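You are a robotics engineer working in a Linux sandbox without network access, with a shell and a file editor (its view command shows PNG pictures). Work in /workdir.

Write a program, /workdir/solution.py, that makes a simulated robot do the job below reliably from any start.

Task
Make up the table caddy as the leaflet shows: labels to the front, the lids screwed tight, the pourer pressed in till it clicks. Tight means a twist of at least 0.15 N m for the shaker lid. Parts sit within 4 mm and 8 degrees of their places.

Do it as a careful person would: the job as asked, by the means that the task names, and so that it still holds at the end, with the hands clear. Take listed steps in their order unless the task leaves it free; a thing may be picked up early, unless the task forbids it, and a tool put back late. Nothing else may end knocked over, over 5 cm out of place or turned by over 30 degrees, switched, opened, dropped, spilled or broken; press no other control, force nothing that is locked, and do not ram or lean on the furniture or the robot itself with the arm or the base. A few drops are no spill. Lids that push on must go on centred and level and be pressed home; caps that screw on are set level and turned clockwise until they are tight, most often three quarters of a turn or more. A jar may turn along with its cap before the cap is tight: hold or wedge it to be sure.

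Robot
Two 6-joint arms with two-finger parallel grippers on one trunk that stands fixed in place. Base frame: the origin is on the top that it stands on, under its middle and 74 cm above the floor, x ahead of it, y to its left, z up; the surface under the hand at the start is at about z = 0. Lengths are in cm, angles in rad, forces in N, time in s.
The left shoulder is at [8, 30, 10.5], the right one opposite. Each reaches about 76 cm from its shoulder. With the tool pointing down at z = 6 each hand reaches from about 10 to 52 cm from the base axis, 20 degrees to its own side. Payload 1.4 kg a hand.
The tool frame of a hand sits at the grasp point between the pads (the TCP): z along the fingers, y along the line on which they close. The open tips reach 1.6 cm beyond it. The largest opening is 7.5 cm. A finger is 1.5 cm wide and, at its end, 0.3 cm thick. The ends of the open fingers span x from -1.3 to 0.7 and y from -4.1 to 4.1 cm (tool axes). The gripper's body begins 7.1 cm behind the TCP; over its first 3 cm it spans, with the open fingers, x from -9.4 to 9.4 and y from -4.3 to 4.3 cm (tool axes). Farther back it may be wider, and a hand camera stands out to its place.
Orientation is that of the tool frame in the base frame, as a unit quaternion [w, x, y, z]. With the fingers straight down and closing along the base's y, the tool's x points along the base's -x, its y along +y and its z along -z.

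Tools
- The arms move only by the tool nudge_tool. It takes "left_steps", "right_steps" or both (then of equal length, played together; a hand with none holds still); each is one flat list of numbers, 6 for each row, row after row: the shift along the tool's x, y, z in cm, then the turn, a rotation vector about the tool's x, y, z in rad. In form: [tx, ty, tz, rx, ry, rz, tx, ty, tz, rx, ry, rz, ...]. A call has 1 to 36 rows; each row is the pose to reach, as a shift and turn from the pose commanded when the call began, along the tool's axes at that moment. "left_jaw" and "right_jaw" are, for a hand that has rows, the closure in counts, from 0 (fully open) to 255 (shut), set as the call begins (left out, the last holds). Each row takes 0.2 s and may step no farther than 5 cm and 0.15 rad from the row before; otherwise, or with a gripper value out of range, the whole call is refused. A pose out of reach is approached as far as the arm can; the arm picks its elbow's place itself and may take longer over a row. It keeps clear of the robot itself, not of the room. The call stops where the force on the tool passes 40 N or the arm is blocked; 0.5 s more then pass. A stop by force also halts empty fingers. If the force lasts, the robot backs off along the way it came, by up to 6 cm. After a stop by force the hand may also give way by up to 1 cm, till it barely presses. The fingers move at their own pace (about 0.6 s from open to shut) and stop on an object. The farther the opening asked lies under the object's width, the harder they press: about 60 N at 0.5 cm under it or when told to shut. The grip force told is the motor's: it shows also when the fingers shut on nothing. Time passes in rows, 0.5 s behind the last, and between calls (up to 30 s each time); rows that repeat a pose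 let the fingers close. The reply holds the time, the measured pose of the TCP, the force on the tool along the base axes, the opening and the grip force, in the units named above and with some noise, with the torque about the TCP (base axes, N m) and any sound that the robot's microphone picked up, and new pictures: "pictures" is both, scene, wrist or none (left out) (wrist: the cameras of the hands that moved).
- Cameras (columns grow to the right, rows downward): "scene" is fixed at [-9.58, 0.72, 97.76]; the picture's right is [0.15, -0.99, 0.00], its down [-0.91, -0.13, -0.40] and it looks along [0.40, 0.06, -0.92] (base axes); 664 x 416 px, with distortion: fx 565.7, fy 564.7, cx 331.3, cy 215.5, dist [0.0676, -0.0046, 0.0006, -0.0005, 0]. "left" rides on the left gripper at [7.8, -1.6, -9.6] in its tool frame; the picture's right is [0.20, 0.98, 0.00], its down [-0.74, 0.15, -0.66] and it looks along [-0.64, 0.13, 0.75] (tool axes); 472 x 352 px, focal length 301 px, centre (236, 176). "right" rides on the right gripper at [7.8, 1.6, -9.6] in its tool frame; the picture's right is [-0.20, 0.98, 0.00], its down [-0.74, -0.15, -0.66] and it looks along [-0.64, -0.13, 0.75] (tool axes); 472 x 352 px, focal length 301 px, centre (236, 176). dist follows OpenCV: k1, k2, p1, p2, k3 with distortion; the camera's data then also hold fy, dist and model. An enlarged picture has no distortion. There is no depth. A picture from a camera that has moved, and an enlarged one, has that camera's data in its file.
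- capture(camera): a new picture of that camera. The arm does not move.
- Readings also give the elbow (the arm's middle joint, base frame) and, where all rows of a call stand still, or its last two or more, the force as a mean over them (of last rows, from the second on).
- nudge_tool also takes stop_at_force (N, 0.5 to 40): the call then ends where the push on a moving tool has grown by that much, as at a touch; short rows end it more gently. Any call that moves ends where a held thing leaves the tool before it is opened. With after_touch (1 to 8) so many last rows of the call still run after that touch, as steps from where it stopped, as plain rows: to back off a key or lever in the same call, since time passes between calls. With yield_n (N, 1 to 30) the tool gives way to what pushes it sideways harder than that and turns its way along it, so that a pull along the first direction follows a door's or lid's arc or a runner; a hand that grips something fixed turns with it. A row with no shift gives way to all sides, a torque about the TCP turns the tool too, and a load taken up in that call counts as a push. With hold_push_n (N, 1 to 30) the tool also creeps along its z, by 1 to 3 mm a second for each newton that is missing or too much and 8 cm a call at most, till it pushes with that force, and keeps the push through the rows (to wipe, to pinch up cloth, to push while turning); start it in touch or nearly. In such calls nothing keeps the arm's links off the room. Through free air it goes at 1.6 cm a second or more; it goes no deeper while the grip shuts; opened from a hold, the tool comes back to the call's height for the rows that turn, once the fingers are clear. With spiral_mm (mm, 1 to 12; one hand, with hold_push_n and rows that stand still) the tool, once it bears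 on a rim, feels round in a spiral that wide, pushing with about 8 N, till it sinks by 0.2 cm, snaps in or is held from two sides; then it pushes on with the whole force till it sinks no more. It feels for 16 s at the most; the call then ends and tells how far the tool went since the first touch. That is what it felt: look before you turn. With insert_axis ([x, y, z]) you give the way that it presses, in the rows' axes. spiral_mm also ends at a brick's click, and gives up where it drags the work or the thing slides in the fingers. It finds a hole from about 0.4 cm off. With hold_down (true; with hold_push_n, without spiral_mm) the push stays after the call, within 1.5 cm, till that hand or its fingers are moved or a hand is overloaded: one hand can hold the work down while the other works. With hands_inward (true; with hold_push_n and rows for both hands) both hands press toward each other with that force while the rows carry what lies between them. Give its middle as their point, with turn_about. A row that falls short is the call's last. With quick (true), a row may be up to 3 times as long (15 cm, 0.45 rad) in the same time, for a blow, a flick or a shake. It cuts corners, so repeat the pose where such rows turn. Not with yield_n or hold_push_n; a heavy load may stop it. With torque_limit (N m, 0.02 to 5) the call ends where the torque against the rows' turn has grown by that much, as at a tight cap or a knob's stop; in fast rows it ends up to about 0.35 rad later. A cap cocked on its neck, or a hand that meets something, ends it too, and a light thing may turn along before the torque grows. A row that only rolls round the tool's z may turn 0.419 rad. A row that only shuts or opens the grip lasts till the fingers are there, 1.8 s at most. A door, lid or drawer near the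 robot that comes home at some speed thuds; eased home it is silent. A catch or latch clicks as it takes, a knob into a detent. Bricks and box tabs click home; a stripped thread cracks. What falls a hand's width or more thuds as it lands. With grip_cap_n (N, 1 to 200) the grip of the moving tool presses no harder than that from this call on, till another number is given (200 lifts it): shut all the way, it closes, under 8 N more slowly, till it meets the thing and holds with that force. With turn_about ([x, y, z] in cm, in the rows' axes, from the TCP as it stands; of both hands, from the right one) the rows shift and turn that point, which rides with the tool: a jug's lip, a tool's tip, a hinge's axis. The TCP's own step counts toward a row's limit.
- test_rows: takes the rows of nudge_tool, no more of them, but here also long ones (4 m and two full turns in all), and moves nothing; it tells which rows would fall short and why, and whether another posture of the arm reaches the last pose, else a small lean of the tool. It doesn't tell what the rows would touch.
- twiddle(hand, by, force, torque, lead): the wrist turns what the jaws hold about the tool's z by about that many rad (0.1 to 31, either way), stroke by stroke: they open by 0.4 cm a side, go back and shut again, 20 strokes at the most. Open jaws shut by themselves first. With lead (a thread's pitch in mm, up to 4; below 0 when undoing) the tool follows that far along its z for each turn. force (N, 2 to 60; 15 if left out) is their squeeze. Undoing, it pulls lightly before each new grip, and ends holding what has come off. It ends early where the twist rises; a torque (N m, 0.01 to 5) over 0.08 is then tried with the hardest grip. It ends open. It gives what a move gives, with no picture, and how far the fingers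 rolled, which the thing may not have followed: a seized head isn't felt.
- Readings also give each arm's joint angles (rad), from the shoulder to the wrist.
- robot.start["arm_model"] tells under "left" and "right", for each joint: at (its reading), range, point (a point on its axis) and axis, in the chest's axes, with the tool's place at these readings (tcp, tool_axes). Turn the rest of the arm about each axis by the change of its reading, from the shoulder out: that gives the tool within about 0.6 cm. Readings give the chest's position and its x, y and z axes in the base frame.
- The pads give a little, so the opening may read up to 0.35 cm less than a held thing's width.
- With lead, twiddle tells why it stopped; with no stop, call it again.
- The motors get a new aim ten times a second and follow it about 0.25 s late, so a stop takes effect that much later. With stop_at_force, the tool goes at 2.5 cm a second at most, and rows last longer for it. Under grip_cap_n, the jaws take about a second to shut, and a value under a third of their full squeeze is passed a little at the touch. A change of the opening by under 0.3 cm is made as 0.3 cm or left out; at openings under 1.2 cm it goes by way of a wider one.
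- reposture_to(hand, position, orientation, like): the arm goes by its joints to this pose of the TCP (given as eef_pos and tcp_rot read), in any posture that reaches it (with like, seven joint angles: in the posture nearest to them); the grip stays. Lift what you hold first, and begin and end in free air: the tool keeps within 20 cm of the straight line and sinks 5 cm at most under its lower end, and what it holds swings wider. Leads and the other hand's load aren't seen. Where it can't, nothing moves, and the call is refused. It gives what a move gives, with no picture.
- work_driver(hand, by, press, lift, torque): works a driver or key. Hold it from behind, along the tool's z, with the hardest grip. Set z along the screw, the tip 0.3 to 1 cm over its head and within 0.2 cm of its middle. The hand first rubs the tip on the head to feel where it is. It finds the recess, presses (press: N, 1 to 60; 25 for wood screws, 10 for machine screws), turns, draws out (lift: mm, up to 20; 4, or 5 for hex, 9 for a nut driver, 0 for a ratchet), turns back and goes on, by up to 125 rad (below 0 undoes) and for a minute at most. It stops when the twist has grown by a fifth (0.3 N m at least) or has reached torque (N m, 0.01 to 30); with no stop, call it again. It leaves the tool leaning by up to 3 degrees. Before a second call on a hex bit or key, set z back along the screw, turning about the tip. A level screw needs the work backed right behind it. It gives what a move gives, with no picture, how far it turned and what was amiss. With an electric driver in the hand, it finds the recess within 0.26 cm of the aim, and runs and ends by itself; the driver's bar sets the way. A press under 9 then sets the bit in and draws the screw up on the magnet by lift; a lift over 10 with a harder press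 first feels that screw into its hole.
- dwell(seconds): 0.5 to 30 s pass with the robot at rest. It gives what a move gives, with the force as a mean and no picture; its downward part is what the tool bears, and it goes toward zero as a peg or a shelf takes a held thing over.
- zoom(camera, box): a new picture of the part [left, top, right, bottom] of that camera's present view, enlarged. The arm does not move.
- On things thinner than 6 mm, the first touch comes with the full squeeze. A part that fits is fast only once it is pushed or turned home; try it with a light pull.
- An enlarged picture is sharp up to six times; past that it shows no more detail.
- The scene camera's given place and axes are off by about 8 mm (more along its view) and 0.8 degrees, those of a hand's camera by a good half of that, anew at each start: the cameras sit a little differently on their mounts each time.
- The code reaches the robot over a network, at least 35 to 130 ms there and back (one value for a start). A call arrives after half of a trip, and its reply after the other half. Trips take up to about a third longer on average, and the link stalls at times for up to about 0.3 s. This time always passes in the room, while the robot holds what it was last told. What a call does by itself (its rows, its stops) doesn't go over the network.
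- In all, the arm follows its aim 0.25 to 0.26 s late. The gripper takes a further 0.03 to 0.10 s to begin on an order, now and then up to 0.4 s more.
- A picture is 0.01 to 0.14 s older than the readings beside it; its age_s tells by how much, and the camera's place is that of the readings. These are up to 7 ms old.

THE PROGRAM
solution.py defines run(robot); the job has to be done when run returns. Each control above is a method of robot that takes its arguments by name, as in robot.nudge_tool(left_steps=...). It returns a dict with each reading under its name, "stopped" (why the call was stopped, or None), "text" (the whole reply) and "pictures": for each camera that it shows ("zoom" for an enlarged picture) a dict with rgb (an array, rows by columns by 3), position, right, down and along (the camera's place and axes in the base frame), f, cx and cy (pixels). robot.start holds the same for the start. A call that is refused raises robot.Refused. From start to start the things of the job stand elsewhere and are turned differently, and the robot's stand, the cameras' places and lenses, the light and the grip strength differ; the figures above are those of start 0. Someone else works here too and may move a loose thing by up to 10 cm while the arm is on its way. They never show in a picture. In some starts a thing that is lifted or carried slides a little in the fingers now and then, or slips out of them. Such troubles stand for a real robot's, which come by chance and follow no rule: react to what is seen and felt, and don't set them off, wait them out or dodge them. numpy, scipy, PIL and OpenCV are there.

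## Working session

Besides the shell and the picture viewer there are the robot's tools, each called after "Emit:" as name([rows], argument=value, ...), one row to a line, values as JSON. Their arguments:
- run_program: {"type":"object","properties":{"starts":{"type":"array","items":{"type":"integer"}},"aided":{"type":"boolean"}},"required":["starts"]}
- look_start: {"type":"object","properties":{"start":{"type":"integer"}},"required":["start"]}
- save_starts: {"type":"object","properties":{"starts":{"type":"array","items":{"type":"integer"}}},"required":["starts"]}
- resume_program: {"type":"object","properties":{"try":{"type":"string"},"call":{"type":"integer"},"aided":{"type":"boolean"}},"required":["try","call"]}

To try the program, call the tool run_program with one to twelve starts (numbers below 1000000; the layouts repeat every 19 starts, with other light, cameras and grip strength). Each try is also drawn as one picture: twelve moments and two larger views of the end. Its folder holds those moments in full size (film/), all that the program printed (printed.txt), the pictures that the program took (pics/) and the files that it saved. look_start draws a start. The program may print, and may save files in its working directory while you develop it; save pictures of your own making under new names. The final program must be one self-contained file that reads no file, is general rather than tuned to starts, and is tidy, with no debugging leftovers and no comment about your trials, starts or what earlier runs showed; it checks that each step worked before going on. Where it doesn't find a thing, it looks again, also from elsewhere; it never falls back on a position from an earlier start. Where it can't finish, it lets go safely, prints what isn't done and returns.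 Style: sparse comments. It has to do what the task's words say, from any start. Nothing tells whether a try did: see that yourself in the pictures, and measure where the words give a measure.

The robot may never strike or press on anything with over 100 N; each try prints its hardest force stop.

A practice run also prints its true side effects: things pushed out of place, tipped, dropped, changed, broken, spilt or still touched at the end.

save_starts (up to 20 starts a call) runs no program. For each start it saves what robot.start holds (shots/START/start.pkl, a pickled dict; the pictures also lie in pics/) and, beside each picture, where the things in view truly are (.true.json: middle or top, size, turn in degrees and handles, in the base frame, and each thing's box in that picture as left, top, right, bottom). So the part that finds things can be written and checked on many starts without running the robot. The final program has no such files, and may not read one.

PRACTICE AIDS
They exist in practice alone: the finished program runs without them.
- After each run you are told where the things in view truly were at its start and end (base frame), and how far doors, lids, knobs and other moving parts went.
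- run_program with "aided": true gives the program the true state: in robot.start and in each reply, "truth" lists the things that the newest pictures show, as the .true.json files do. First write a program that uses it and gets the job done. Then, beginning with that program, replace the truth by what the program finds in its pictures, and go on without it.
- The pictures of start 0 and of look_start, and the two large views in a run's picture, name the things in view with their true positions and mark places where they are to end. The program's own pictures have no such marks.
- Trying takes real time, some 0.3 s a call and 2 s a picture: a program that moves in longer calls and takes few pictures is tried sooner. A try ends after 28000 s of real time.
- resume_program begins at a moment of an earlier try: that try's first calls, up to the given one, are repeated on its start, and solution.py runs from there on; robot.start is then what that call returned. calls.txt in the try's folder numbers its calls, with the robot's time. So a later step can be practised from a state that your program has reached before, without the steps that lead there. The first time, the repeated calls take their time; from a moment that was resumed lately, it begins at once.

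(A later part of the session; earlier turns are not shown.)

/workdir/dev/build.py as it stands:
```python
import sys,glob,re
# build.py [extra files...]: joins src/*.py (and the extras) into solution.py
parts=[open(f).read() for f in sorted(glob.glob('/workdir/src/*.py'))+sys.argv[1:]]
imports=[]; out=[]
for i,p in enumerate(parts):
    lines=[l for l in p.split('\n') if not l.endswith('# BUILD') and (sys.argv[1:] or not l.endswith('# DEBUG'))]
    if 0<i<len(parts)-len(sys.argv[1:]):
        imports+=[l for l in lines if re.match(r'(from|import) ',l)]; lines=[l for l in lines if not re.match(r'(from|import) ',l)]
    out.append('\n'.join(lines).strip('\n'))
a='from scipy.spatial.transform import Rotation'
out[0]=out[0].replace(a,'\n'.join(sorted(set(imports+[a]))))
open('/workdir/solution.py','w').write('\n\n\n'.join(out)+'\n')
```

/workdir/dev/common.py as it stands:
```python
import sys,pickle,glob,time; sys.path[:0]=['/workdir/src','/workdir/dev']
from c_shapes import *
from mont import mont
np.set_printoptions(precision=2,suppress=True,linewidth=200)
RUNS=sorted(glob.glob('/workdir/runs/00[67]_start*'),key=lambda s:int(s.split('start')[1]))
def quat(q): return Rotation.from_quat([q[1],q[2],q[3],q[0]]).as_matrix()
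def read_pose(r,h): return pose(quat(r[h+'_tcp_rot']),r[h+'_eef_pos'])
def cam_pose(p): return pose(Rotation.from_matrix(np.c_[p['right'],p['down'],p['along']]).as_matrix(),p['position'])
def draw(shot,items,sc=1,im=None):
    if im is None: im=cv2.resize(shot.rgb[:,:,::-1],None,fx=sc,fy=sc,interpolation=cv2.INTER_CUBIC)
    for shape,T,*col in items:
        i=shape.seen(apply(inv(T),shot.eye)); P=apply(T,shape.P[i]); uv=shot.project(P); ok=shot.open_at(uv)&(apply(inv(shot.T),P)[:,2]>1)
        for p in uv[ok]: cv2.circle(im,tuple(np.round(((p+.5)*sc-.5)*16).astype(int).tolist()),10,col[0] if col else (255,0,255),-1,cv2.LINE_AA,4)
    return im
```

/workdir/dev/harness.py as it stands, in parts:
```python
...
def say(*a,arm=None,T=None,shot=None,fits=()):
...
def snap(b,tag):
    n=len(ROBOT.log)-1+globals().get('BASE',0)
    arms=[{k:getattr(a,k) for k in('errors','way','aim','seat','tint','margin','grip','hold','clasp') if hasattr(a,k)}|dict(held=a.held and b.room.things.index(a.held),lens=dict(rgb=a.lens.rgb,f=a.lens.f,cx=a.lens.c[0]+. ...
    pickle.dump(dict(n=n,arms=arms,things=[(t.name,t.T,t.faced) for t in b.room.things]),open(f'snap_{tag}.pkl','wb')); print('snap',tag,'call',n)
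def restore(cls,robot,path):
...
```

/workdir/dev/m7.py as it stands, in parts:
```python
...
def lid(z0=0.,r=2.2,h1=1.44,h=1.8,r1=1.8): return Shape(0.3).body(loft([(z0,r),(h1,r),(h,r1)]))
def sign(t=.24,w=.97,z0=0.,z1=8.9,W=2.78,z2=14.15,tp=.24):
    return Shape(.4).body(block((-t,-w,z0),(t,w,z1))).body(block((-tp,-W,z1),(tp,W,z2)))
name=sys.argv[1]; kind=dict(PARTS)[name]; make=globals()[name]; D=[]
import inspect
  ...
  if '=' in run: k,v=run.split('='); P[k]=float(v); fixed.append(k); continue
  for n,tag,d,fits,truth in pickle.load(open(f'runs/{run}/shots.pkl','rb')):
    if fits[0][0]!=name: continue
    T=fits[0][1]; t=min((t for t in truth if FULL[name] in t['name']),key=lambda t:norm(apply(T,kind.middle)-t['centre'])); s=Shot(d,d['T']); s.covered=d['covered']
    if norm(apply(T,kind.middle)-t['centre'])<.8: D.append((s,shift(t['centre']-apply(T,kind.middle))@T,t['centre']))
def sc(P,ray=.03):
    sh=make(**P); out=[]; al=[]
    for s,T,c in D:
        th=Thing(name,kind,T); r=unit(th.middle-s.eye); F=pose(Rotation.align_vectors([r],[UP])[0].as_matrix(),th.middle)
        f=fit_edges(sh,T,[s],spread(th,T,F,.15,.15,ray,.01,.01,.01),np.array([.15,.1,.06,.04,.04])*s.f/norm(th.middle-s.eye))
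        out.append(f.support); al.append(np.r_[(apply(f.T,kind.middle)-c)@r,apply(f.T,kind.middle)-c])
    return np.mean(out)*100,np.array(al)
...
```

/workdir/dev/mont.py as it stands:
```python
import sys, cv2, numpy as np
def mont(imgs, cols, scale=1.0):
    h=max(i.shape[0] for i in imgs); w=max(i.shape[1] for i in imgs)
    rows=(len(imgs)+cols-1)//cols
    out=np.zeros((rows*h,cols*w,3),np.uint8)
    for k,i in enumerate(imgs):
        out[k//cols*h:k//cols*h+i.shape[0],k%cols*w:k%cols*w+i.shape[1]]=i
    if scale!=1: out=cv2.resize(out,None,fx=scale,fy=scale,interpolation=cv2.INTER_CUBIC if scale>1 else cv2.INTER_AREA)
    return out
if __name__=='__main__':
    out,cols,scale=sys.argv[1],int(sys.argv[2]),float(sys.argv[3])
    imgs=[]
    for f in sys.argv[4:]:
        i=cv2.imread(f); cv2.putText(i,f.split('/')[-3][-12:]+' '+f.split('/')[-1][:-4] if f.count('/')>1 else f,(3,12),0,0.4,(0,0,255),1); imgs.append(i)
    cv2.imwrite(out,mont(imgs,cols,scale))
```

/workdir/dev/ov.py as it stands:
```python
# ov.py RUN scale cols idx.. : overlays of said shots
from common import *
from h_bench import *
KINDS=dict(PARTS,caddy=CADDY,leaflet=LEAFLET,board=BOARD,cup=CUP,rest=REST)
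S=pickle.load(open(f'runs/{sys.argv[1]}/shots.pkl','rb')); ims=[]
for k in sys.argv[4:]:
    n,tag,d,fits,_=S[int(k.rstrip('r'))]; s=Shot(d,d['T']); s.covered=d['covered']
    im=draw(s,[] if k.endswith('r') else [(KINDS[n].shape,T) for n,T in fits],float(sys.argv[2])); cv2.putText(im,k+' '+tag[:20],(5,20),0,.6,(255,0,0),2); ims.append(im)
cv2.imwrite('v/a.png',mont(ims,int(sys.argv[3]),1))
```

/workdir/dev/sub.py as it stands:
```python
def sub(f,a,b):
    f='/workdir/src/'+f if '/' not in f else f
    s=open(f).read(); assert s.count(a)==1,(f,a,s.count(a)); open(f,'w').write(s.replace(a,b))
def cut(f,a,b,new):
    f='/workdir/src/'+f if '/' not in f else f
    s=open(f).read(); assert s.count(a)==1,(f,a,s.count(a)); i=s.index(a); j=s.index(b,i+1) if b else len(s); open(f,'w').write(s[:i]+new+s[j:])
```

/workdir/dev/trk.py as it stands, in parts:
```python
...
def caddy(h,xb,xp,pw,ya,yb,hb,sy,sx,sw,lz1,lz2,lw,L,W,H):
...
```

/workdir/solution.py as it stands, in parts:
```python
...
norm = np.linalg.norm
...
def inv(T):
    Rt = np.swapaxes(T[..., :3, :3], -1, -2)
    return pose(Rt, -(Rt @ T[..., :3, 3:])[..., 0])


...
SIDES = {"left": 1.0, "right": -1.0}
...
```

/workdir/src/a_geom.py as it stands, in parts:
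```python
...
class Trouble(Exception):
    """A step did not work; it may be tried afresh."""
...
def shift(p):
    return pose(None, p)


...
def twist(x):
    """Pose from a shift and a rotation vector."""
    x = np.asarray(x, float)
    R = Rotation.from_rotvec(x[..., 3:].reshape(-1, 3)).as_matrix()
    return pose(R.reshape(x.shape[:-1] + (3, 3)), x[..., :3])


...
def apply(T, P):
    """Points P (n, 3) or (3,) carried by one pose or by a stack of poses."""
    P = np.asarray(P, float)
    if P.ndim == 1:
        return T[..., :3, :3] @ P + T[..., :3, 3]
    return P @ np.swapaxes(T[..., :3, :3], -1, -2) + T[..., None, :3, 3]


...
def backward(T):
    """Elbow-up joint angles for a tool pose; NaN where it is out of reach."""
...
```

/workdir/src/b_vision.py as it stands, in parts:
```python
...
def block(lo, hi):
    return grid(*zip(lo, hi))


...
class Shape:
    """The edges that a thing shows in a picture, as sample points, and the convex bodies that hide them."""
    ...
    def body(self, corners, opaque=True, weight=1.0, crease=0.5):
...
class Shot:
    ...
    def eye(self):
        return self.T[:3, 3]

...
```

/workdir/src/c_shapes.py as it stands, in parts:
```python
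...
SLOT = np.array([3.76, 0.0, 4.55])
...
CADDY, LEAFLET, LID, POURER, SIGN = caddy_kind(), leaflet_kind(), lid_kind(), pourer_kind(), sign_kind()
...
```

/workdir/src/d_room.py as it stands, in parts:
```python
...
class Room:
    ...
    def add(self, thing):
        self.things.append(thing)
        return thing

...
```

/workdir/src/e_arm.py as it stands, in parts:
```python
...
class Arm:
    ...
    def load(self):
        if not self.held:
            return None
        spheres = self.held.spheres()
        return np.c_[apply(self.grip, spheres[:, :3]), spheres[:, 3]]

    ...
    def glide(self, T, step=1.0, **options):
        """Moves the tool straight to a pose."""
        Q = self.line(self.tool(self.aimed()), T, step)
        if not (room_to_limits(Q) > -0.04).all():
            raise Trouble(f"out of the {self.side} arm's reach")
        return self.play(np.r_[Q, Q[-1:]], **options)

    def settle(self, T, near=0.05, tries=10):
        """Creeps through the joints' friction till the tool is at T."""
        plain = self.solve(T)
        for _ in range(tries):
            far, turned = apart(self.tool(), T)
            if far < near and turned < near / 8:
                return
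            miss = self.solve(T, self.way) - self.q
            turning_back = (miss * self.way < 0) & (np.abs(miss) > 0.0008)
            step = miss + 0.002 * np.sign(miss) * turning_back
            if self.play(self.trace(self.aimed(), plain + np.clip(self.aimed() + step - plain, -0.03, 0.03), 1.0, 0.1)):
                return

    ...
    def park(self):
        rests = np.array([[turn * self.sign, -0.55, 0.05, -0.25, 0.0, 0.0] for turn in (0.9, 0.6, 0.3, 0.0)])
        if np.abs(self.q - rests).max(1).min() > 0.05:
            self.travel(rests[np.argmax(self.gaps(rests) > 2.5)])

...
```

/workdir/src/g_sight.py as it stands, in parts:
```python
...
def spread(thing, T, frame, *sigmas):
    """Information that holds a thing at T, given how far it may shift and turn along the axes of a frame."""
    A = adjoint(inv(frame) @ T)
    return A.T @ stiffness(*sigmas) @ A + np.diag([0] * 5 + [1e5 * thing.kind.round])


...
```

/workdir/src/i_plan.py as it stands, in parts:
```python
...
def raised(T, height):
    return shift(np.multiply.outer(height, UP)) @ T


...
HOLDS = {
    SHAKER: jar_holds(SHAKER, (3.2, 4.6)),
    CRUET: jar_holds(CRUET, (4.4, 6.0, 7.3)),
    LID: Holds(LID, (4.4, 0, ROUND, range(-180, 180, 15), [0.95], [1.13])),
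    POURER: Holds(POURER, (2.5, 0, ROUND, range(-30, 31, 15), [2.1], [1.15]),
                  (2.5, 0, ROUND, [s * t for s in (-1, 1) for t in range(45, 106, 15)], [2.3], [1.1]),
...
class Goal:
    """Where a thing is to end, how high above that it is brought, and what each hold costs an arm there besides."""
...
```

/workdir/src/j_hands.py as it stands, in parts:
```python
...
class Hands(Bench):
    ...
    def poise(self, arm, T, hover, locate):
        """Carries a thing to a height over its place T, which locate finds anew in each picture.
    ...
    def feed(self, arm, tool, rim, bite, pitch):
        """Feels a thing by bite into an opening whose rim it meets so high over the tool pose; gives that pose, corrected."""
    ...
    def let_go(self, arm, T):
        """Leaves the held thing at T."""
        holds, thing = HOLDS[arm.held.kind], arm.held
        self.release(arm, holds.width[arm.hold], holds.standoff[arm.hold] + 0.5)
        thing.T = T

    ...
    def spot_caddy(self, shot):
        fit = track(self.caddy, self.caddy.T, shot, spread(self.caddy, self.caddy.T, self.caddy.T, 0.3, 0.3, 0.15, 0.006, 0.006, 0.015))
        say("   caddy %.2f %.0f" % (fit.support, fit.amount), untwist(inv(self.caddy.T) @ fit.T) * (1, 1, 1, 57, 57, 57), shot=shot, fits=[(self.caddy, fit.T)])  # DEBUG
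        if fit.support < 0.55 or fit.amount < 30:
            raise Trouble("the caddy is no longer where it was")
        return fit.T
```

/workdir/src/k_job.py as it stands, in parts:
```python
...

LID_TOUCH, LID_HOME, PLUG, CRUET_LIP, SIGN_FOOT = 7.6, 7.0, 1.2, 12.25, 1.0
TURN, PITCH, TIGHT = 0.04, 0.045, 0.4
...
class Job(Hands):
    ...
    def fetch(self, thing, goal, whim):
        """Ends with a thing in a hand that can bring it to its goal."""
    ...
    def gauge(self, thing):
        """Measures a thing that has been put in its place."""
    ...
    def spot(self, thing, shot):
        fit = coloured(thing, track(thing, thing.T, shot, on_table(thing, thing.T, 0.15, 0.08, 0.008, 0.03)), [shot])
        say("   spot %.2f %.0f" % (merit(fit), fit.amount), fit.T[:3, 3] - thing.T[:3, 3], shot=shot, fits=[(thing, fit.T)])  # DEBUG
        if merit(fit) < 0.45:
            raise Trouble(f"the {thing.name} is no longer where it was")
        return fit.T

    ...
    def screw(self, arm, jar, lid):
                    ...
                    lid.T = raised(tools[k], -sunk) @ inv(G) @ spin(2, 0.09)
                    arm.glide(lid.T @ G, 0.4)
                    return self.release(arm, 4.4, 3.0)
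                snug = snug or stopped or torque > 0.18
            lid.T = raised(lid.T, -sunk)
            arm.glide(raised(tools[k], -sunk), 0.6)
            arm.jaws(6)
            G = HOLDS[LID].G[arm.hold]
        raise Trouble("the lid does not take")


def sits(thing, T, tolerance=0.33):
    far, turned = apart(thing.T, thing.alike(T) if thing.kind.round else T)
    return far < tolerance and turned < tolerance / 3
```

Emit:
resume_program(try="018_start4", call=526, aided=true)

```text
start 4: the program ran to its end; ended at 1307 s after 68 calls; force stops 0; side effects: none; picture: runs/020_start4/film.png
truly, at the start (base frame, cm): cheese shaker middle [41.0, 29.7, 4.9], turned 96.0 degrees; chilli shaker middle [34.8, 38.8, 4.9], turned 16.0 degrees; oregano shaker middle [36.4, -26.6, 4.9], turned 52.0 degrees; oil cruet middle [27.9, -13.6, 7.1], turned 173.0 degrees; table number sign middle [28.7, -20.9, 8.4], turned -94.0 degrees; shaker lid middle [26.0, 29.9, 1.7], turned 25.0 degrees; shaker lid middle [25.7, 40.2, 1.7], turned -90.0 degrees; shaker lid middle [19.8, -17.3, 1.7], turned -165.0 degrees; oil pourer middle [21.5, -24.9, 4.1], turned -94.0 degrees; white parts board middle [31.7, 36.0, 0.4], turned -90.0 degrees; sign rest middle [28.8, -20.8, 2.6], turned -94.0 degrees; grey parts board middle [29.3, -20.9, 1.1], turned -94.0 degrees; napkin middle [31.2, -47.1, 1.6], its own corners [[35.2, -50.3, 0.1], [30.0, -56.2, 1.6], [20.8, -44.1, 0.1], [41.0, -34.5, 0.1]], 34% lying open; table caddy middle [32.7, 8.0, 2.5], turned -90.0 degrees; caddy leaflet middle [55.9, 3.1, 13.3], turned -86.0 degrees
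truly, at the end (base frame, cm): cheese shaker middle [31.3, 19.6, 5.1], turned -90.0 degrees; chilli shaker middle [31.2, 11.9, 5.1], turned -91.0 degrees; oregano shaker middle [31.3, 4.2, 5.1], turned -91.0 degrees; oil cruet middle [31.2, -3.8, 7.3], turned -90.0 degrees; table number sign middle [28.8, -20.9, 8.4], turned -94.0 degrees; shaker lid middle [31.3, 19.6, 8.9], turned 130.0 degrees; shaker lid middle [31.2, 11.9, 8.9], turned 4.0 degrees; shaker lid middle [31.3, 4.2, 8.9], turned -14.0 degrees; oil pourer middle [31.2, -3.8, 15.4], turned -3.0 degrees; table caddy middle [32.7, 8.0, 2.5], turned -90.0 degrees; caddy leaflet middle [55.9, 3.1, 13.3], turned -86.0 degrees; napkin middle [31.2, -47.1, 1.6], its own corners [[35.2, -50.3, 0.1], [30.0, -56.2, 1.6], [20.8, -44.1, 0.1], [41.0, -34.5, 0.1]], 34% lying open; sign rest middle [28.8, -20.8, 2.6], turned -94.0 degrees; grey parts board middle [29.3, -20.8, 1.1], turned -94.0 degrees; white parts board middle [31.7, 36.0, 0.4], turned -90.0 degrees
5  leg pourer d[ 0.12 -0.01  0.  ] t0/0 y0 right tilt -15 w2.5 cost 3.1 final
snap over call 558
34 h 1.4 [([31.4, -3.8, 7.3], 0), ([31.3, -3.9, 17.1], 1)] F [0.6, 0.3, 0.8] Mz 0.0 op 2.35 err [-0.03 -0.1   1.47] 0.2
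36 h 1.0 [([31.4, -3.8, 7.3], 0), ([31.3, -3.9, 16.7], 1)] F [0.7, 0.2, 0.6] Mz -0.02 op 2.35 err [-0.   -0.05  1.07] 0.2
38 h 0.6 [([31.4, -3.8, 7.3], 0), ([31.3, -3.9, 16.2], 1)] F [1.1, 0.8, 0.7] Mz 0.01 op 2.35 err [ 0.02 -0.05  0.57] 0.3
40 h 0.3 [([31.4, -3.8, 7.3], 0), ([31.3, -3.9, 15.8], 1)] F [0.9, 1.5, 0.2] Mz 0.02 op 2.35 err [ 0.02 -0.05  0.19] 0.3
42 h 0 [([31.4, -3.8, 7.3], 0), ([31.3, -3.8, 15.5], 1)] F [0.9, 1.2, 1.4] Mz -0.02 op 2.35 err [ 0.03 -0.04 -0.08] 0.3
44 h -0.4 [([31.4, -3.8, 7.3], 0), ([31.3, -3.9, 15.5], 1)] F [-0.2, 1.1, 2.9] Mz -0.02 op 2.35 err [ 0.03 -0.04 -0.1 ] 0.2
46 h -0.8 [([31.4, -3.8, 7.3], 0), ([31.3, -3.9, 15.5], 2)] F [0.7, 1.2, 4.6] Mz 0.02 op 2.35 err [ 0.02 -0.04 -0.11] 0.7
48 h -1.2 [([31.4, -3.8, 7.3], 0), ([31.3, -3.9, 15.5], 2)] F [0.1, 1.1, 4.9] Mz -0.02 op 2.35 err [ 0.01 -0.06 -0.13] 1.4
50 h -1.6 [([31.4, -3.8, 7.3], 0), ([31.3, -3.9, 15.5], 3)] F [-0.1, 0.0, 7.7] Mz -0.02 op 2.35 err [-0.02 -0.05 -0.17] 1.8
52 h -2 [([31.4, -3.8, 7.3], 0), ([31.3, -3.9, 15.5], 3)] F [-0.7, -0.3, 8.8] Mz 0.03 op 2.35 err [-0.03 -0.06 -0.2 ] 2.3
54 h -2.5 [([31.4, -3.8, 7.3], 0), ([31.3, -3.9, 15.5], 4)] F [-1.1, -0.7, 10.1] Mz 0.03 op 2.35 err [-0.05 -0.1  -0.26] 2.9
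56 h -3 [([31.4, -3.8, 7.3], 0), ([31.3, -3.9, 15.5], 4)] F [-1.0, -0.1, 13.1] Mz -0.03 op 2.35 err [-0.04 -0.12 -0.3 ] 3.2
57   ! heard: snap
58 h -3.5 [([31.4, -3.8, 7.3], 0), ([31.3, -3.9, 15.4], 4)] F [-1.5, -0.1, 14.1] Mz -0.01 op 2.35 err [-0.04 -0.1  -0.35] 3.9
60 h -4 [([31.4, -3.8, 7.3], 0), ([31.4, -3.8, 15.4], 2)] F [-2.0, -1.6, 15.9] Mz 0.01 op 2.35 err [ 0.   -0.07 -0.4 ] 4.4
65    gauge 0.77 #8 BAD pourer d[ 0.29 -0.31  0.03] t1/0 y0
68    gauge 0.77 #9 pourer d[ 0.26 -0.19 -0.07] t1/0 y0
snap pourer call 594
calls 69 cpu 8
```

```bash
cd /workdir && export OMP_NUM_THREADS=1 && python - <<'E'
import pickle
L=pickle.load(open('runs/020_start4/log.pkl','rb'))
r=L[57][2]; print({k:v for k,v in r.items() if 'hear' in k or 'sound' in k}, list(r))
import sys; sys.path.insert(0,'dev')
from sub import *
sub('e_arm.py','def settle(self, T, near=0.05, tries=10):','def settle(self, T, near=0.05, tries=10, strain=0.03):')
sub('e_arm.py','- plain, -0.03, 0.03)','- plain, -strain, strain)')
sub('k_job.py','LID_TOUCH, LID_HOME, PLUG, CRUET_LIP, SIGN_FOOT = 7.6, 7.0, 1.2, 12.25, 1.0','LID_TOUCH, LID_HOME, POURER_HOME, SIGN_FOOT = 7.6, 7.0, 11.2, 1.0')
sub('k_job.py','''        raise Trouble("the lid does not take")
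''','''        raise Trouble("the lid does not take")

    def plug(self, cruet, pourer, whim):
        goal = Goal(raised(cruet.T, POURER_HOME), 2.3, lambda arm: np.where(HOLDS[POURER].usual, 0, np.inf))
        leg = self.fetch(pourer, goal, whim)
        arm = leg.arm
        tool = self.poise(arm, leg.end, goal.hover, lambda shot: raised(self.spot(cruet, shot), POURER_HOME))
        tool = self.feed(arm, tool, 1.3, 1.1, 0.1)
        for _ in range(20):
            arm.settle(raised(tool, arm.tool()[2, 3] - tool[2, 3] - 0.45), 0, 1, 0.4)
            say("   press", arm=arm, T=tool)  # DEBUG
            if arm.reply.get("heard") or arm.reply[arm.side + "_force"][2] > 32:
                break
        clicked = arm.reply.get("heard")
        arm.glide(tool)
        self.let_go(arm, goal.T)

    def post(self, sign, whim):
        place = shift((*SLOT[:2], SIGN_FOOT))
        goal = Goal(self.caddy.T @ place, SLOT[2] - SIGN_FOOT + 0.9)
        leg = self.fetch(sign, goal, whim)
        arm, place = leg.arm, inv(self.caddy.T) @ leg.end
        tool = self.poise(arm, leg.end, goal.hover, lambda shot: self.spot_caddy(shot) @ place)
        tool = self.feed(arm, tool, SLOT[2] - SIGN_FOOT, 0.9, 0.07)
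        for height in np.arange(2.0, -1.1, -0.5):
            arm.settle(raised(tool, height), 0, 1)
            say("   sink", arm=arm, T=raised(tool, height))  # DEBUG
        self.let_go(arm, leg.end)
        self.gauge(sign)
''')
E
cat > dev/x5.py <<'E'
LOUD=1
def run(robot):
    b=restore(Job,robot,'/workdir/runs/018_start4/snap_oil.pkl')
    b.plug(b.room['oil'],b.room['pourer'],0); snap(b,'pourer')
    b.post(b.room['sign'],0)
    for a in b.arms: a.park()
E
python dev/build.py dev/x5.py dev/harness.py
```

```text
{'heard': 'snap'} ['stopped', 'text', 'time_s', 'left_eef_pos', 'left_tcp_rot', 'left_force', 'left_wrist_torque', 'left_opening', 'left_grip_force', 'left_joint angles', 'left_elbow', 'right_eef_pos', 'right_tcp_rot', 'right_force', 'right_wrist_torque', 'right_opening', 'right_grip_force', 'right_joint angles', 'right_elbow', "right joints allow a turn about the tool's z of", 'chest position', 'chest axes', 'heard', 'truth']
```

Emit:
resume_program(try="018_start4", call=526, aided=true)

```text
start 4: the program ran to its end; ended at 1374 s after 95 calls; force stops 0; side effects: none; picture: runs/021_start4/film.png
truly, at the start (base frame, cm): cheese shaker middle [41.0, 29.7, 4.9], turned 96.0 degrees; chilli shaker middle [34.8, 38.8, 4.9], turned 16.0 degrees; oregano shaker middle [36.4, -26.6, 4.9], turned 52.0 degrees; oil cruet middle [27.9, -13.6, 7.1], turned 173.0 degrees; table number sign middle [28.7, -20.9, 8.4], turned -94.0 degrees; shaker lid middle [26.0, 29.9, 1.7], turned 25.0 degrees; shaker lid middle [25.7, 40.2, 1.7], turned -90.0 degrees; shaker lid middle [19.8, -17.3, 1.7], turned -165.0 degrees; oil pourer middle [21.5, -24.9, 4.1], turned -94.0 degrees; white parts board middle [31.7, 36.0, 0.4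], turned -90.0 degrees; sign rest middle [28.8, -20.8, 2.6], turned -94.0 degrees; grey parts board middle [29.3, -20.9, 1.1], turned -94.0 degrees; napkin middle [31.2, -47.1, 1.6], its own corners [[35.2, -50.3, 0.1], [30.0, -56.2, 1.6], [20.8, -44.1, 0.1], [41.0, -34.5, 0.1]], 34% lying open; table caddy middle [32.7, 8.0, 2.5], turned -90.0 degrees; caddy leaflet middle [55.9, 3.1, 13.3], turned -86.0 degrees
truly, at the end (base frame, cm): cheese shaker middle [31.3, 19.6, 5.1], turned -90.0 degrees; chilli shaker middle [31.2, 11.9, 5.1], turned -91.0 degrees; oregano shaker middle [31.3, 4.2, 5.1], turned -91.0 degrees; oil cruet middle [31.4, -3.8, 7.3], turned -90.0 degrees; table number sign middle [36.1, 7.9, 8.1], turned -90.0 degrees; shaker lid middle [31.3, 19.6, 8.9], turned 130.0 degrees; shaker lid middle [31.2, 11.9, 8.9], turned 4.0 degrees; shaker lid middle [31.3, 4.2, 8.9], turned -14.0 degrees; oil pourer middle [31.4, -3.8, 15.4], turned -4.0 degrees; napkin middle [31.2, -47.1, 1.6], its own corners [[35.2, -50.3, 0.1], [30.0, -56.2, 1.6], [20.8, -44.1, 0.1], [41.0, -34.5, 0.1]], 34% lying open; white parts board middle [31.7, 36.0, 0.4], turned -90.0 degrees; sign rest middle [28.8, -20.8, 2.6], turned -94.0 degrees; grey parts board middle [29.3, -20.9, 1.1], turned -94.0 degrees
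5  leg pourer d[ 0.12 -0.01  0.  ] t0/0 y0 right tilt -15 w2.5 cost 3.1 final
snap pourer call 573
51  leg sign d[ 0.31 -0.03 -0.02] t0/0 y1 faced left tilt -45 w0.5 cost 2.9 final
calls 96 cpu 12
```

```bash
cd /workdir && export OMP_NUM_THREADS=1 && awk '$1>=30' runs/021_start4/lines.txt | cut -c1-170; python dev/ov.py 021_start4 1.2 3 8 10 11 14 15 17
```

```text
33    over F [-1.1, -0.9, -1.3] Mz -0.02 op 2.35 err [ 0.07 -0.05 -0.1 ] 0.4
34    feed F [1.0, 1.5, 0.9] Mz 0.03 op 2.35 err [0.05 0.03 0.08] 0.5
35    feed F [-0.9, -1.4, -0.4] Mz 0.02 op 2.35 err [-0.01  0.03 -0.03] 0.1
36    feed F [0.8, 1.4, 0.3] Mz 0.02 op 2.35 err [0.04 0.02 0.01] 0.0
37    press F [0.9, 1.3, 3.5] Mz -0.03 op 2.35 err [ 0.01  0.05 -0.18] 0.3
38    press F [2.3, 1.7, 3.7] Mz 0.01 op 2.35 err [-0.03  0.06 -0.14] 0.5
39    press F [0.0, 0.5, 6.9] Mz -0.04 op 2.35 err [ 0.02  0.01 -0.2 ] 0.9
40    press F [-1.1, -1.4, 5.5] Mz 0.04 op 2.35 err [ 0.01  0.04 -0.23] 0.9
41    press F [-1.2, -2.0, 7.0] Mz 0.04 op 2.35 err [ 0.01  0.04 -0.26] 0.8
42    press F [-0.9, -0.5, 10.3] Mz 0.03 op 2.35 err [ 0.02  0.05 -0.27] 0.8
43    press F [-1.7, -0.8, 11.9] Mz 0.03 op 2.35 err [ 0.04  0.05 -0.31] 0.8
44   ! heard: snap
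44    press F [0.0, -0.5, 13.9] Mz 0.03 op 2.35 err [ 0.01  0.04 -0.4 ] 0.5
49    measure sign 1 0.92 0.85 103 0.71 #8 sign d[ 0.31 -0.07 -0.02] t0/0 y1 faced
51    measure sign 2 0.92 0.81 229 0.65 #9 sign d[ 0.31 -0.03 -0.02] t0/0 y1 faced
51  leg sign d[ 0.31 -0.03 -0.02] t0/0 y1 faced left tilt -45 w0.5 cost 2.9 final
55    pregrasp 0.69 0.16 91 [-0.16  0.09 -0.3 ] #10 sign d[ 0.21  0.05 -0.33] t0/0 y0 faced
61    shut F [-0.7, 1.9, -0.1] Mz -0.03 op 0.41 err [ 0.07 -0.11  0.01] 0.3
63    hold 0.72 0.11 58 [-0.05 -0.   -0.02 -0.28 -1.05 -0.13] #11 BAD sign d[ 0.27 -0.26 -0.32] t1/0 y0 faced
65    hold 0.80 0.38 58 [-0.    0.01  0.01  0.01 -0.14 -0.01] #12 sign d[ 0.16 -0.15 -0.25] t1/2 y1 faced
65    caddy 0.77 35 [ 0.01  0.02 -0.02  0.04 -0.02 -0.37] #13 caddy d[ 0.05 -0.07 -0.25] t0/0 y-0
65    poise F [3.9, -0.1, 1.4] Mz 0.01 op 0.41 err [ 0.07 -0.24 -0.18] 0.4
68    hold 0.78 0.28 58 [-0.    0.    0.01  0.01 -0.    0.  ] #14 sign d[ 0.14 -0.21 -0.28] t1/2 y1 faced
68    caddy 0.77 36 [-0.02 -0.   -0.02  0.03 -0.01 -0.37] #15 caddy d[ 0.02 -0.1  -0.24] t0/0 y-0
68    poise F [1.4, 0.0, -0.5] Mz 0.01 op 0.41 err [-0.03  0.04 -0.05] 0.4
78    over F [1.2, -0.1, -0.2] Mz 0.0 op 0.41 err [ 0.01 -0.01  0.01] 0.2
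79    feed F [0.9, 0.4, 1.2] Mz 0.02 op 0.41 err [ 0.01 -0.03  0.08] 0.2
80    feed F [1.4, -0.6, 0.0] Mz 0.0 op 0.41 err [-0.   -0.04 -0.06] 0.5
81    feed F [-0.9, 0.4, -0.7] Mz 0.0 op 0.41 err [ 0.05 -0.05  0.25] 0.4
82    sink F [0.7, -0.7, 1.6] Mz -0.02 op 0.41 err [ 0.04 -0.06  0.13] 0.1
83    sink F [0.0, -0.3, 0.6] Mz -0.01 op 0.41 err [ 0.04 -0.02  0.01] 0.2
84    sink F [0.4, -0.7, 0.0] Mz 0.02 op 0.41 err [ 0.   -0.01 -0.  ] 0.2
85    sink F [0.6, -0.3, 0.8] Mz -0.02 op 0.41 err [ 0.03 -0.    0.02] 0.3
86    sink F [-0.5, -0.7, 0.4] Mz 0.01 op 0.41 err [ 0.04 -0.01 -0.04] 0.2
87    sink F [1.2, -0.3, 4.9] Mz -0.02 op 0.41 err [-0.   -0.01  0.24] 0.1
88    sink F [1.5, 0.3, 6.0] Mz 0.03 op 0.41 err [-0.09 -0.1   0.76] 0.9
92    gauge 0.93 #16 BAD sign d[ 0.44  0.22 -0.58] t3/3 y1 faced
94    gauge 0.96 #17 BAD sign d[ 0.34  0.05 -0.49] t3/3 y0 faced
```

View /workdir/v/a.png

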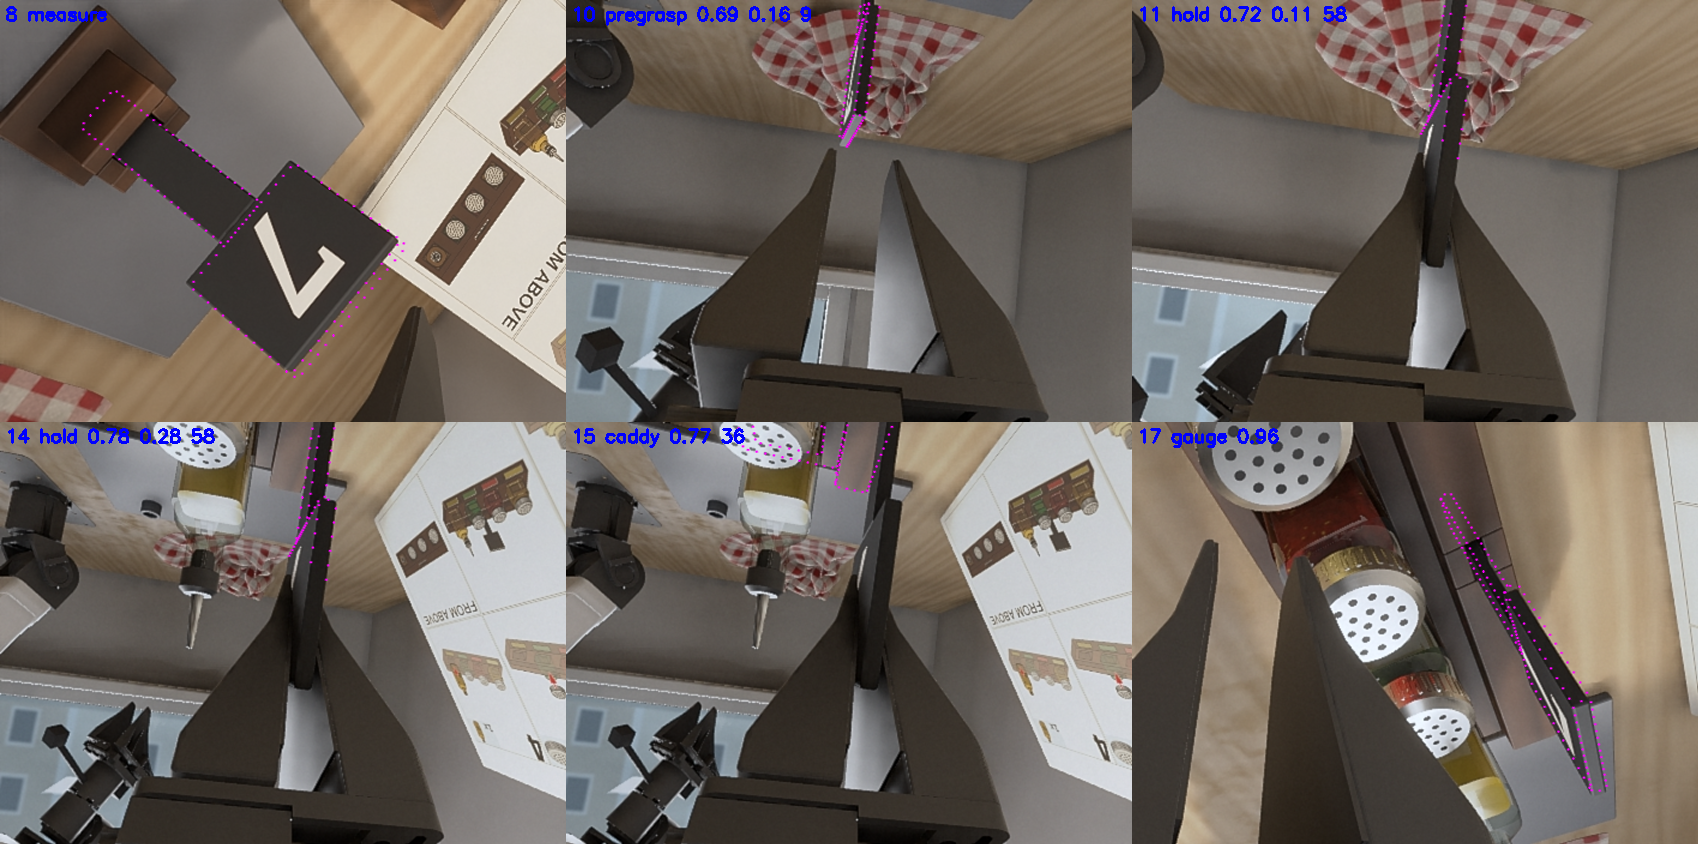

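```bash
cd /workdir && export OMP_NUM_THREADS=1 && python dev/m7.py sign 021_start4 z0=0; python dev/ov.py 021_start4 2 2 8 9 16 16r; python - <<'E'
import pickle
L=pickle.load(open('runs/021_start4/log.pkl','rb'))
for i in (49,94):
  for t in L[i][2]['truth']:
    if 'sign' in t['name']: print(t)
E
```

```text
8 51.6302909944188 [ 0.21  0.16 -0.01 -0.15]
{'t': 0.24, 'w': 0.92, 'z0': 0.0, 'z1': 8.86, 'W': 2.66, 'z2': 13.99, 'tp': 0.24} 57.92473644879369
[-0.    0.06 -0.   -0.03] [0.17 0.12 0.06 0.17]
{'name': 'table number sign', 'centre': [28.7, -20.9, 8.4], 'size': [5.6, 0.5, 14.2], 'yaw': -94.0, 'tilt': 0, 'foot_top_z': [1.3, 15.5]}
{'name': 'sign rest', 'centre': [28.8, -20.8, 2.6], 'size': [6.0, 4.0, 3.5], 'yaw': -94.0, 'tilt': 0, 'foot_top_z': [0.8, 4.3]}
{'name': 'table number sign', 'centre': [36.1, 7.9, 8.1], 'size': [5.6, 0.5, 14.2], 'yaw': -90.0, 'tilt': 3, 'foot_top_z': [1.0, 15.2]}
{'name': 'sign rest', 'centre': [28.8, -20.8, 2.6], 'size': [6.0, 4.0, 3.5], 'yaw': -94.0, 'tilt': 0, 'foot_top_z': [0.8, 4.3]}
```

View /workdir/v/a.png

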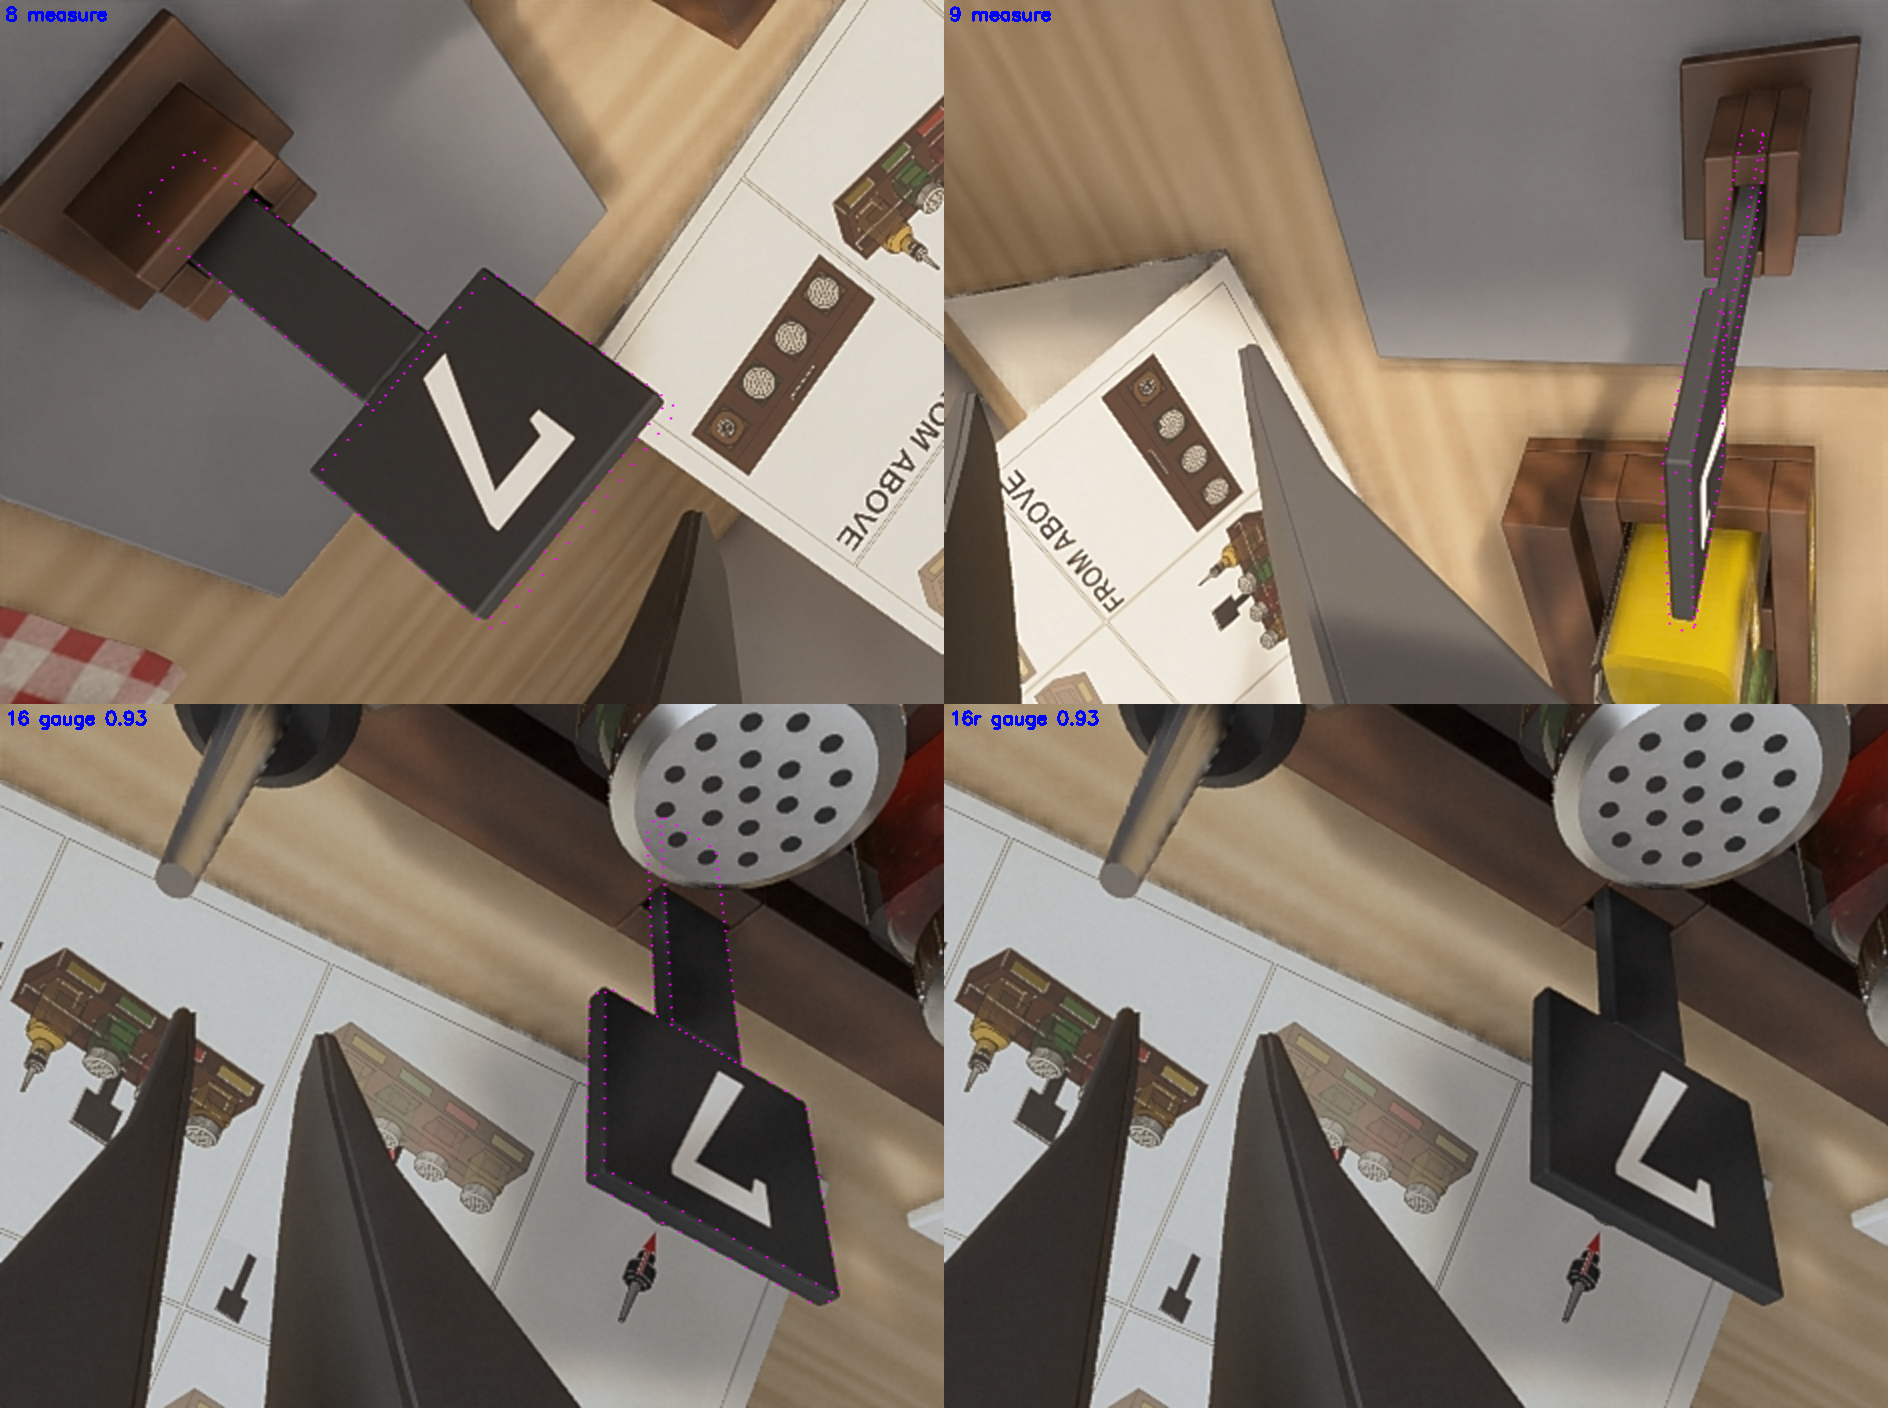

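```bash
cd /workdir && export OMP_NUM_THREADS=1 && python - <<'E'
import sys; sys.path.insert(0,'dev')
from sub import *
cut('dev/m7.py','def sign(','name=sys','''def cham(lo,hi,b): return np.concatenate([block(np.add(lo,b*(1-e)),np.subtract(hi,b*(1-e))) for e in np.eye(3)])
def sign(t=.24,w=.97,z0=0.,z1=8.9,W=2.78,z2=14.15,tp=.24,b=.08):
    b=max(b,.005)
    return Shape(.4).body(cham((-t,-w,z0),(t,w,z1+.3),b),crease=np.pi).body(cham((-tp,-W,z1),(tp,W,z2),b),crease=np.pi)
''')
sub('dev/m7.py',"  for n,tag,d,fits,truth in pickle.load(open(f'runs/{run}/shots.pkl','rb')):","""  if run<'013': E=pickle.load(open(f'runs/{run}/see.pkl','rb')); S=[(0,'',d,[(n,T) for n,T in E['things'] if n==name],E['truth']) for n,d in E['close'] if n==name]
  else: S=pickle.load(open(f'runs/{run}/shots.pkl','rb'))
  for n,tag,d,fits,truth in S:""")
sub('dev/m7.py',"    if norm(apply(T,kind.middle)-t['centre'])<.8:","    if norm(apply(T,kind.middle)-t['centre'])<.9:")
sub('dev/m7.py',"spread(th,T,F,.15,.15,ray,.01,.01,.01)","spread(th,T,F,max(.08,ray),max(.08,ray),ray,.01,.01,.01)")
E
ls runs/01[12]*/see.pkl; python dev/m7.py sign 021_start4 011_start11 011_start18 012_start12 012_start13 012_start15 012_start7 z0=0 & python dev/m7.py pourer 021_start4 020_start4 019_start4 011_start11 012_start12 012_start7 z0=0; wait
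```

```text
runs/011_start11/see.pkl
runs/011_start18/see.pkl
runs/012_start12/see.pkl
runs/012_start13/see.pkl
runs/012_start15/see.pkl
runs/012_start7/see.pkl
20 59.38578324137686 [ 0.14  0.13  0.   -0.18]
{'t': 0.24, 'w': 0.97, 'z0': 0.0, 'z1': 8.9, 'W': 2.76, 'z2': 14.08, 'tp': 0.24, 'b': 0.08} 65.44803803525673
[ 0.04  0.06 -0.01 -0.11] [0.13 0.11 0.13 0.13]
23 60.94967506997611 [ 0.26  0.21 -0.07 -0.16]
{'z0': 0.0, 'r0': 0.62, 'r1': 0.72, 'c0': 1.32, 'c1': 2.49, 'c2': 2.78, 'rc': 1.25, 'r2': 0.88, 's0': 0.42, 's1': 0.16, 'tip': 6.33} 68.9976217236443
[ 0.01  0.13 -0.06 -0.  ] [0.09 0.08 0.09 0.06]
```

```bash
cd /workdir && export OMP_NUM_THREADS=1 && cat > dev/lag2.py <<'E'
# joint lag (read - aim) after long free-air calls, replaying the aim bookkeeping
from common import *
from k_job import *
for run in sys.argv[1:]:
  L=pickle.load(open(f'runs/{run}/log.pkl','rb'))
  for h in SIDES:
    aim=read_pose(L[0][2],h); foot=shift((6,30*SIDES[h],0)); out=[]
    for i,(n,k,r) in enumerate(L):
        if h+'_steps' not in k: continue
        rows=np.reshape(k[h+'_steps'],(-1,6)); aim=aim@twist(rows[-1]); rd=read_pose(r,h)
        if r['stopped']: aim=rd; out.append('STOP%d'%i)
        elif norm(rows[-1,:3])>10 and r[h+'_grip_force']<5 or norm(rows[-1,:3])>10 and r[h+'_opening']<.1:
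            out.append('%.0f'%(1000*np.abs(backward(inv(foot)@rd)-backward(inv(foot)@aim)).max()))
    print(run,h,' '.join(out))
E
python dev/lag2.py 015_start4 018_start4
```

```text
015_start4 left 8 10 66 7 4 10 6 11 5 11 8 7 9 11 5 9 10 5 15 8 13 9 15 14 9 8 7 5 8 STOP303
015_start4 right 6 13 8 7 6 7 11 6 11 11 12 8 8 10 4 11 11 11 9 8 9 7
018_start4 left 8 12 16 11 13 6 6 STOP65 8 5 7 8 3 17 STOP214 8 7 6 20 16
018_start4 right 11 9 4 10 12 11 8 14 10 10 14
```

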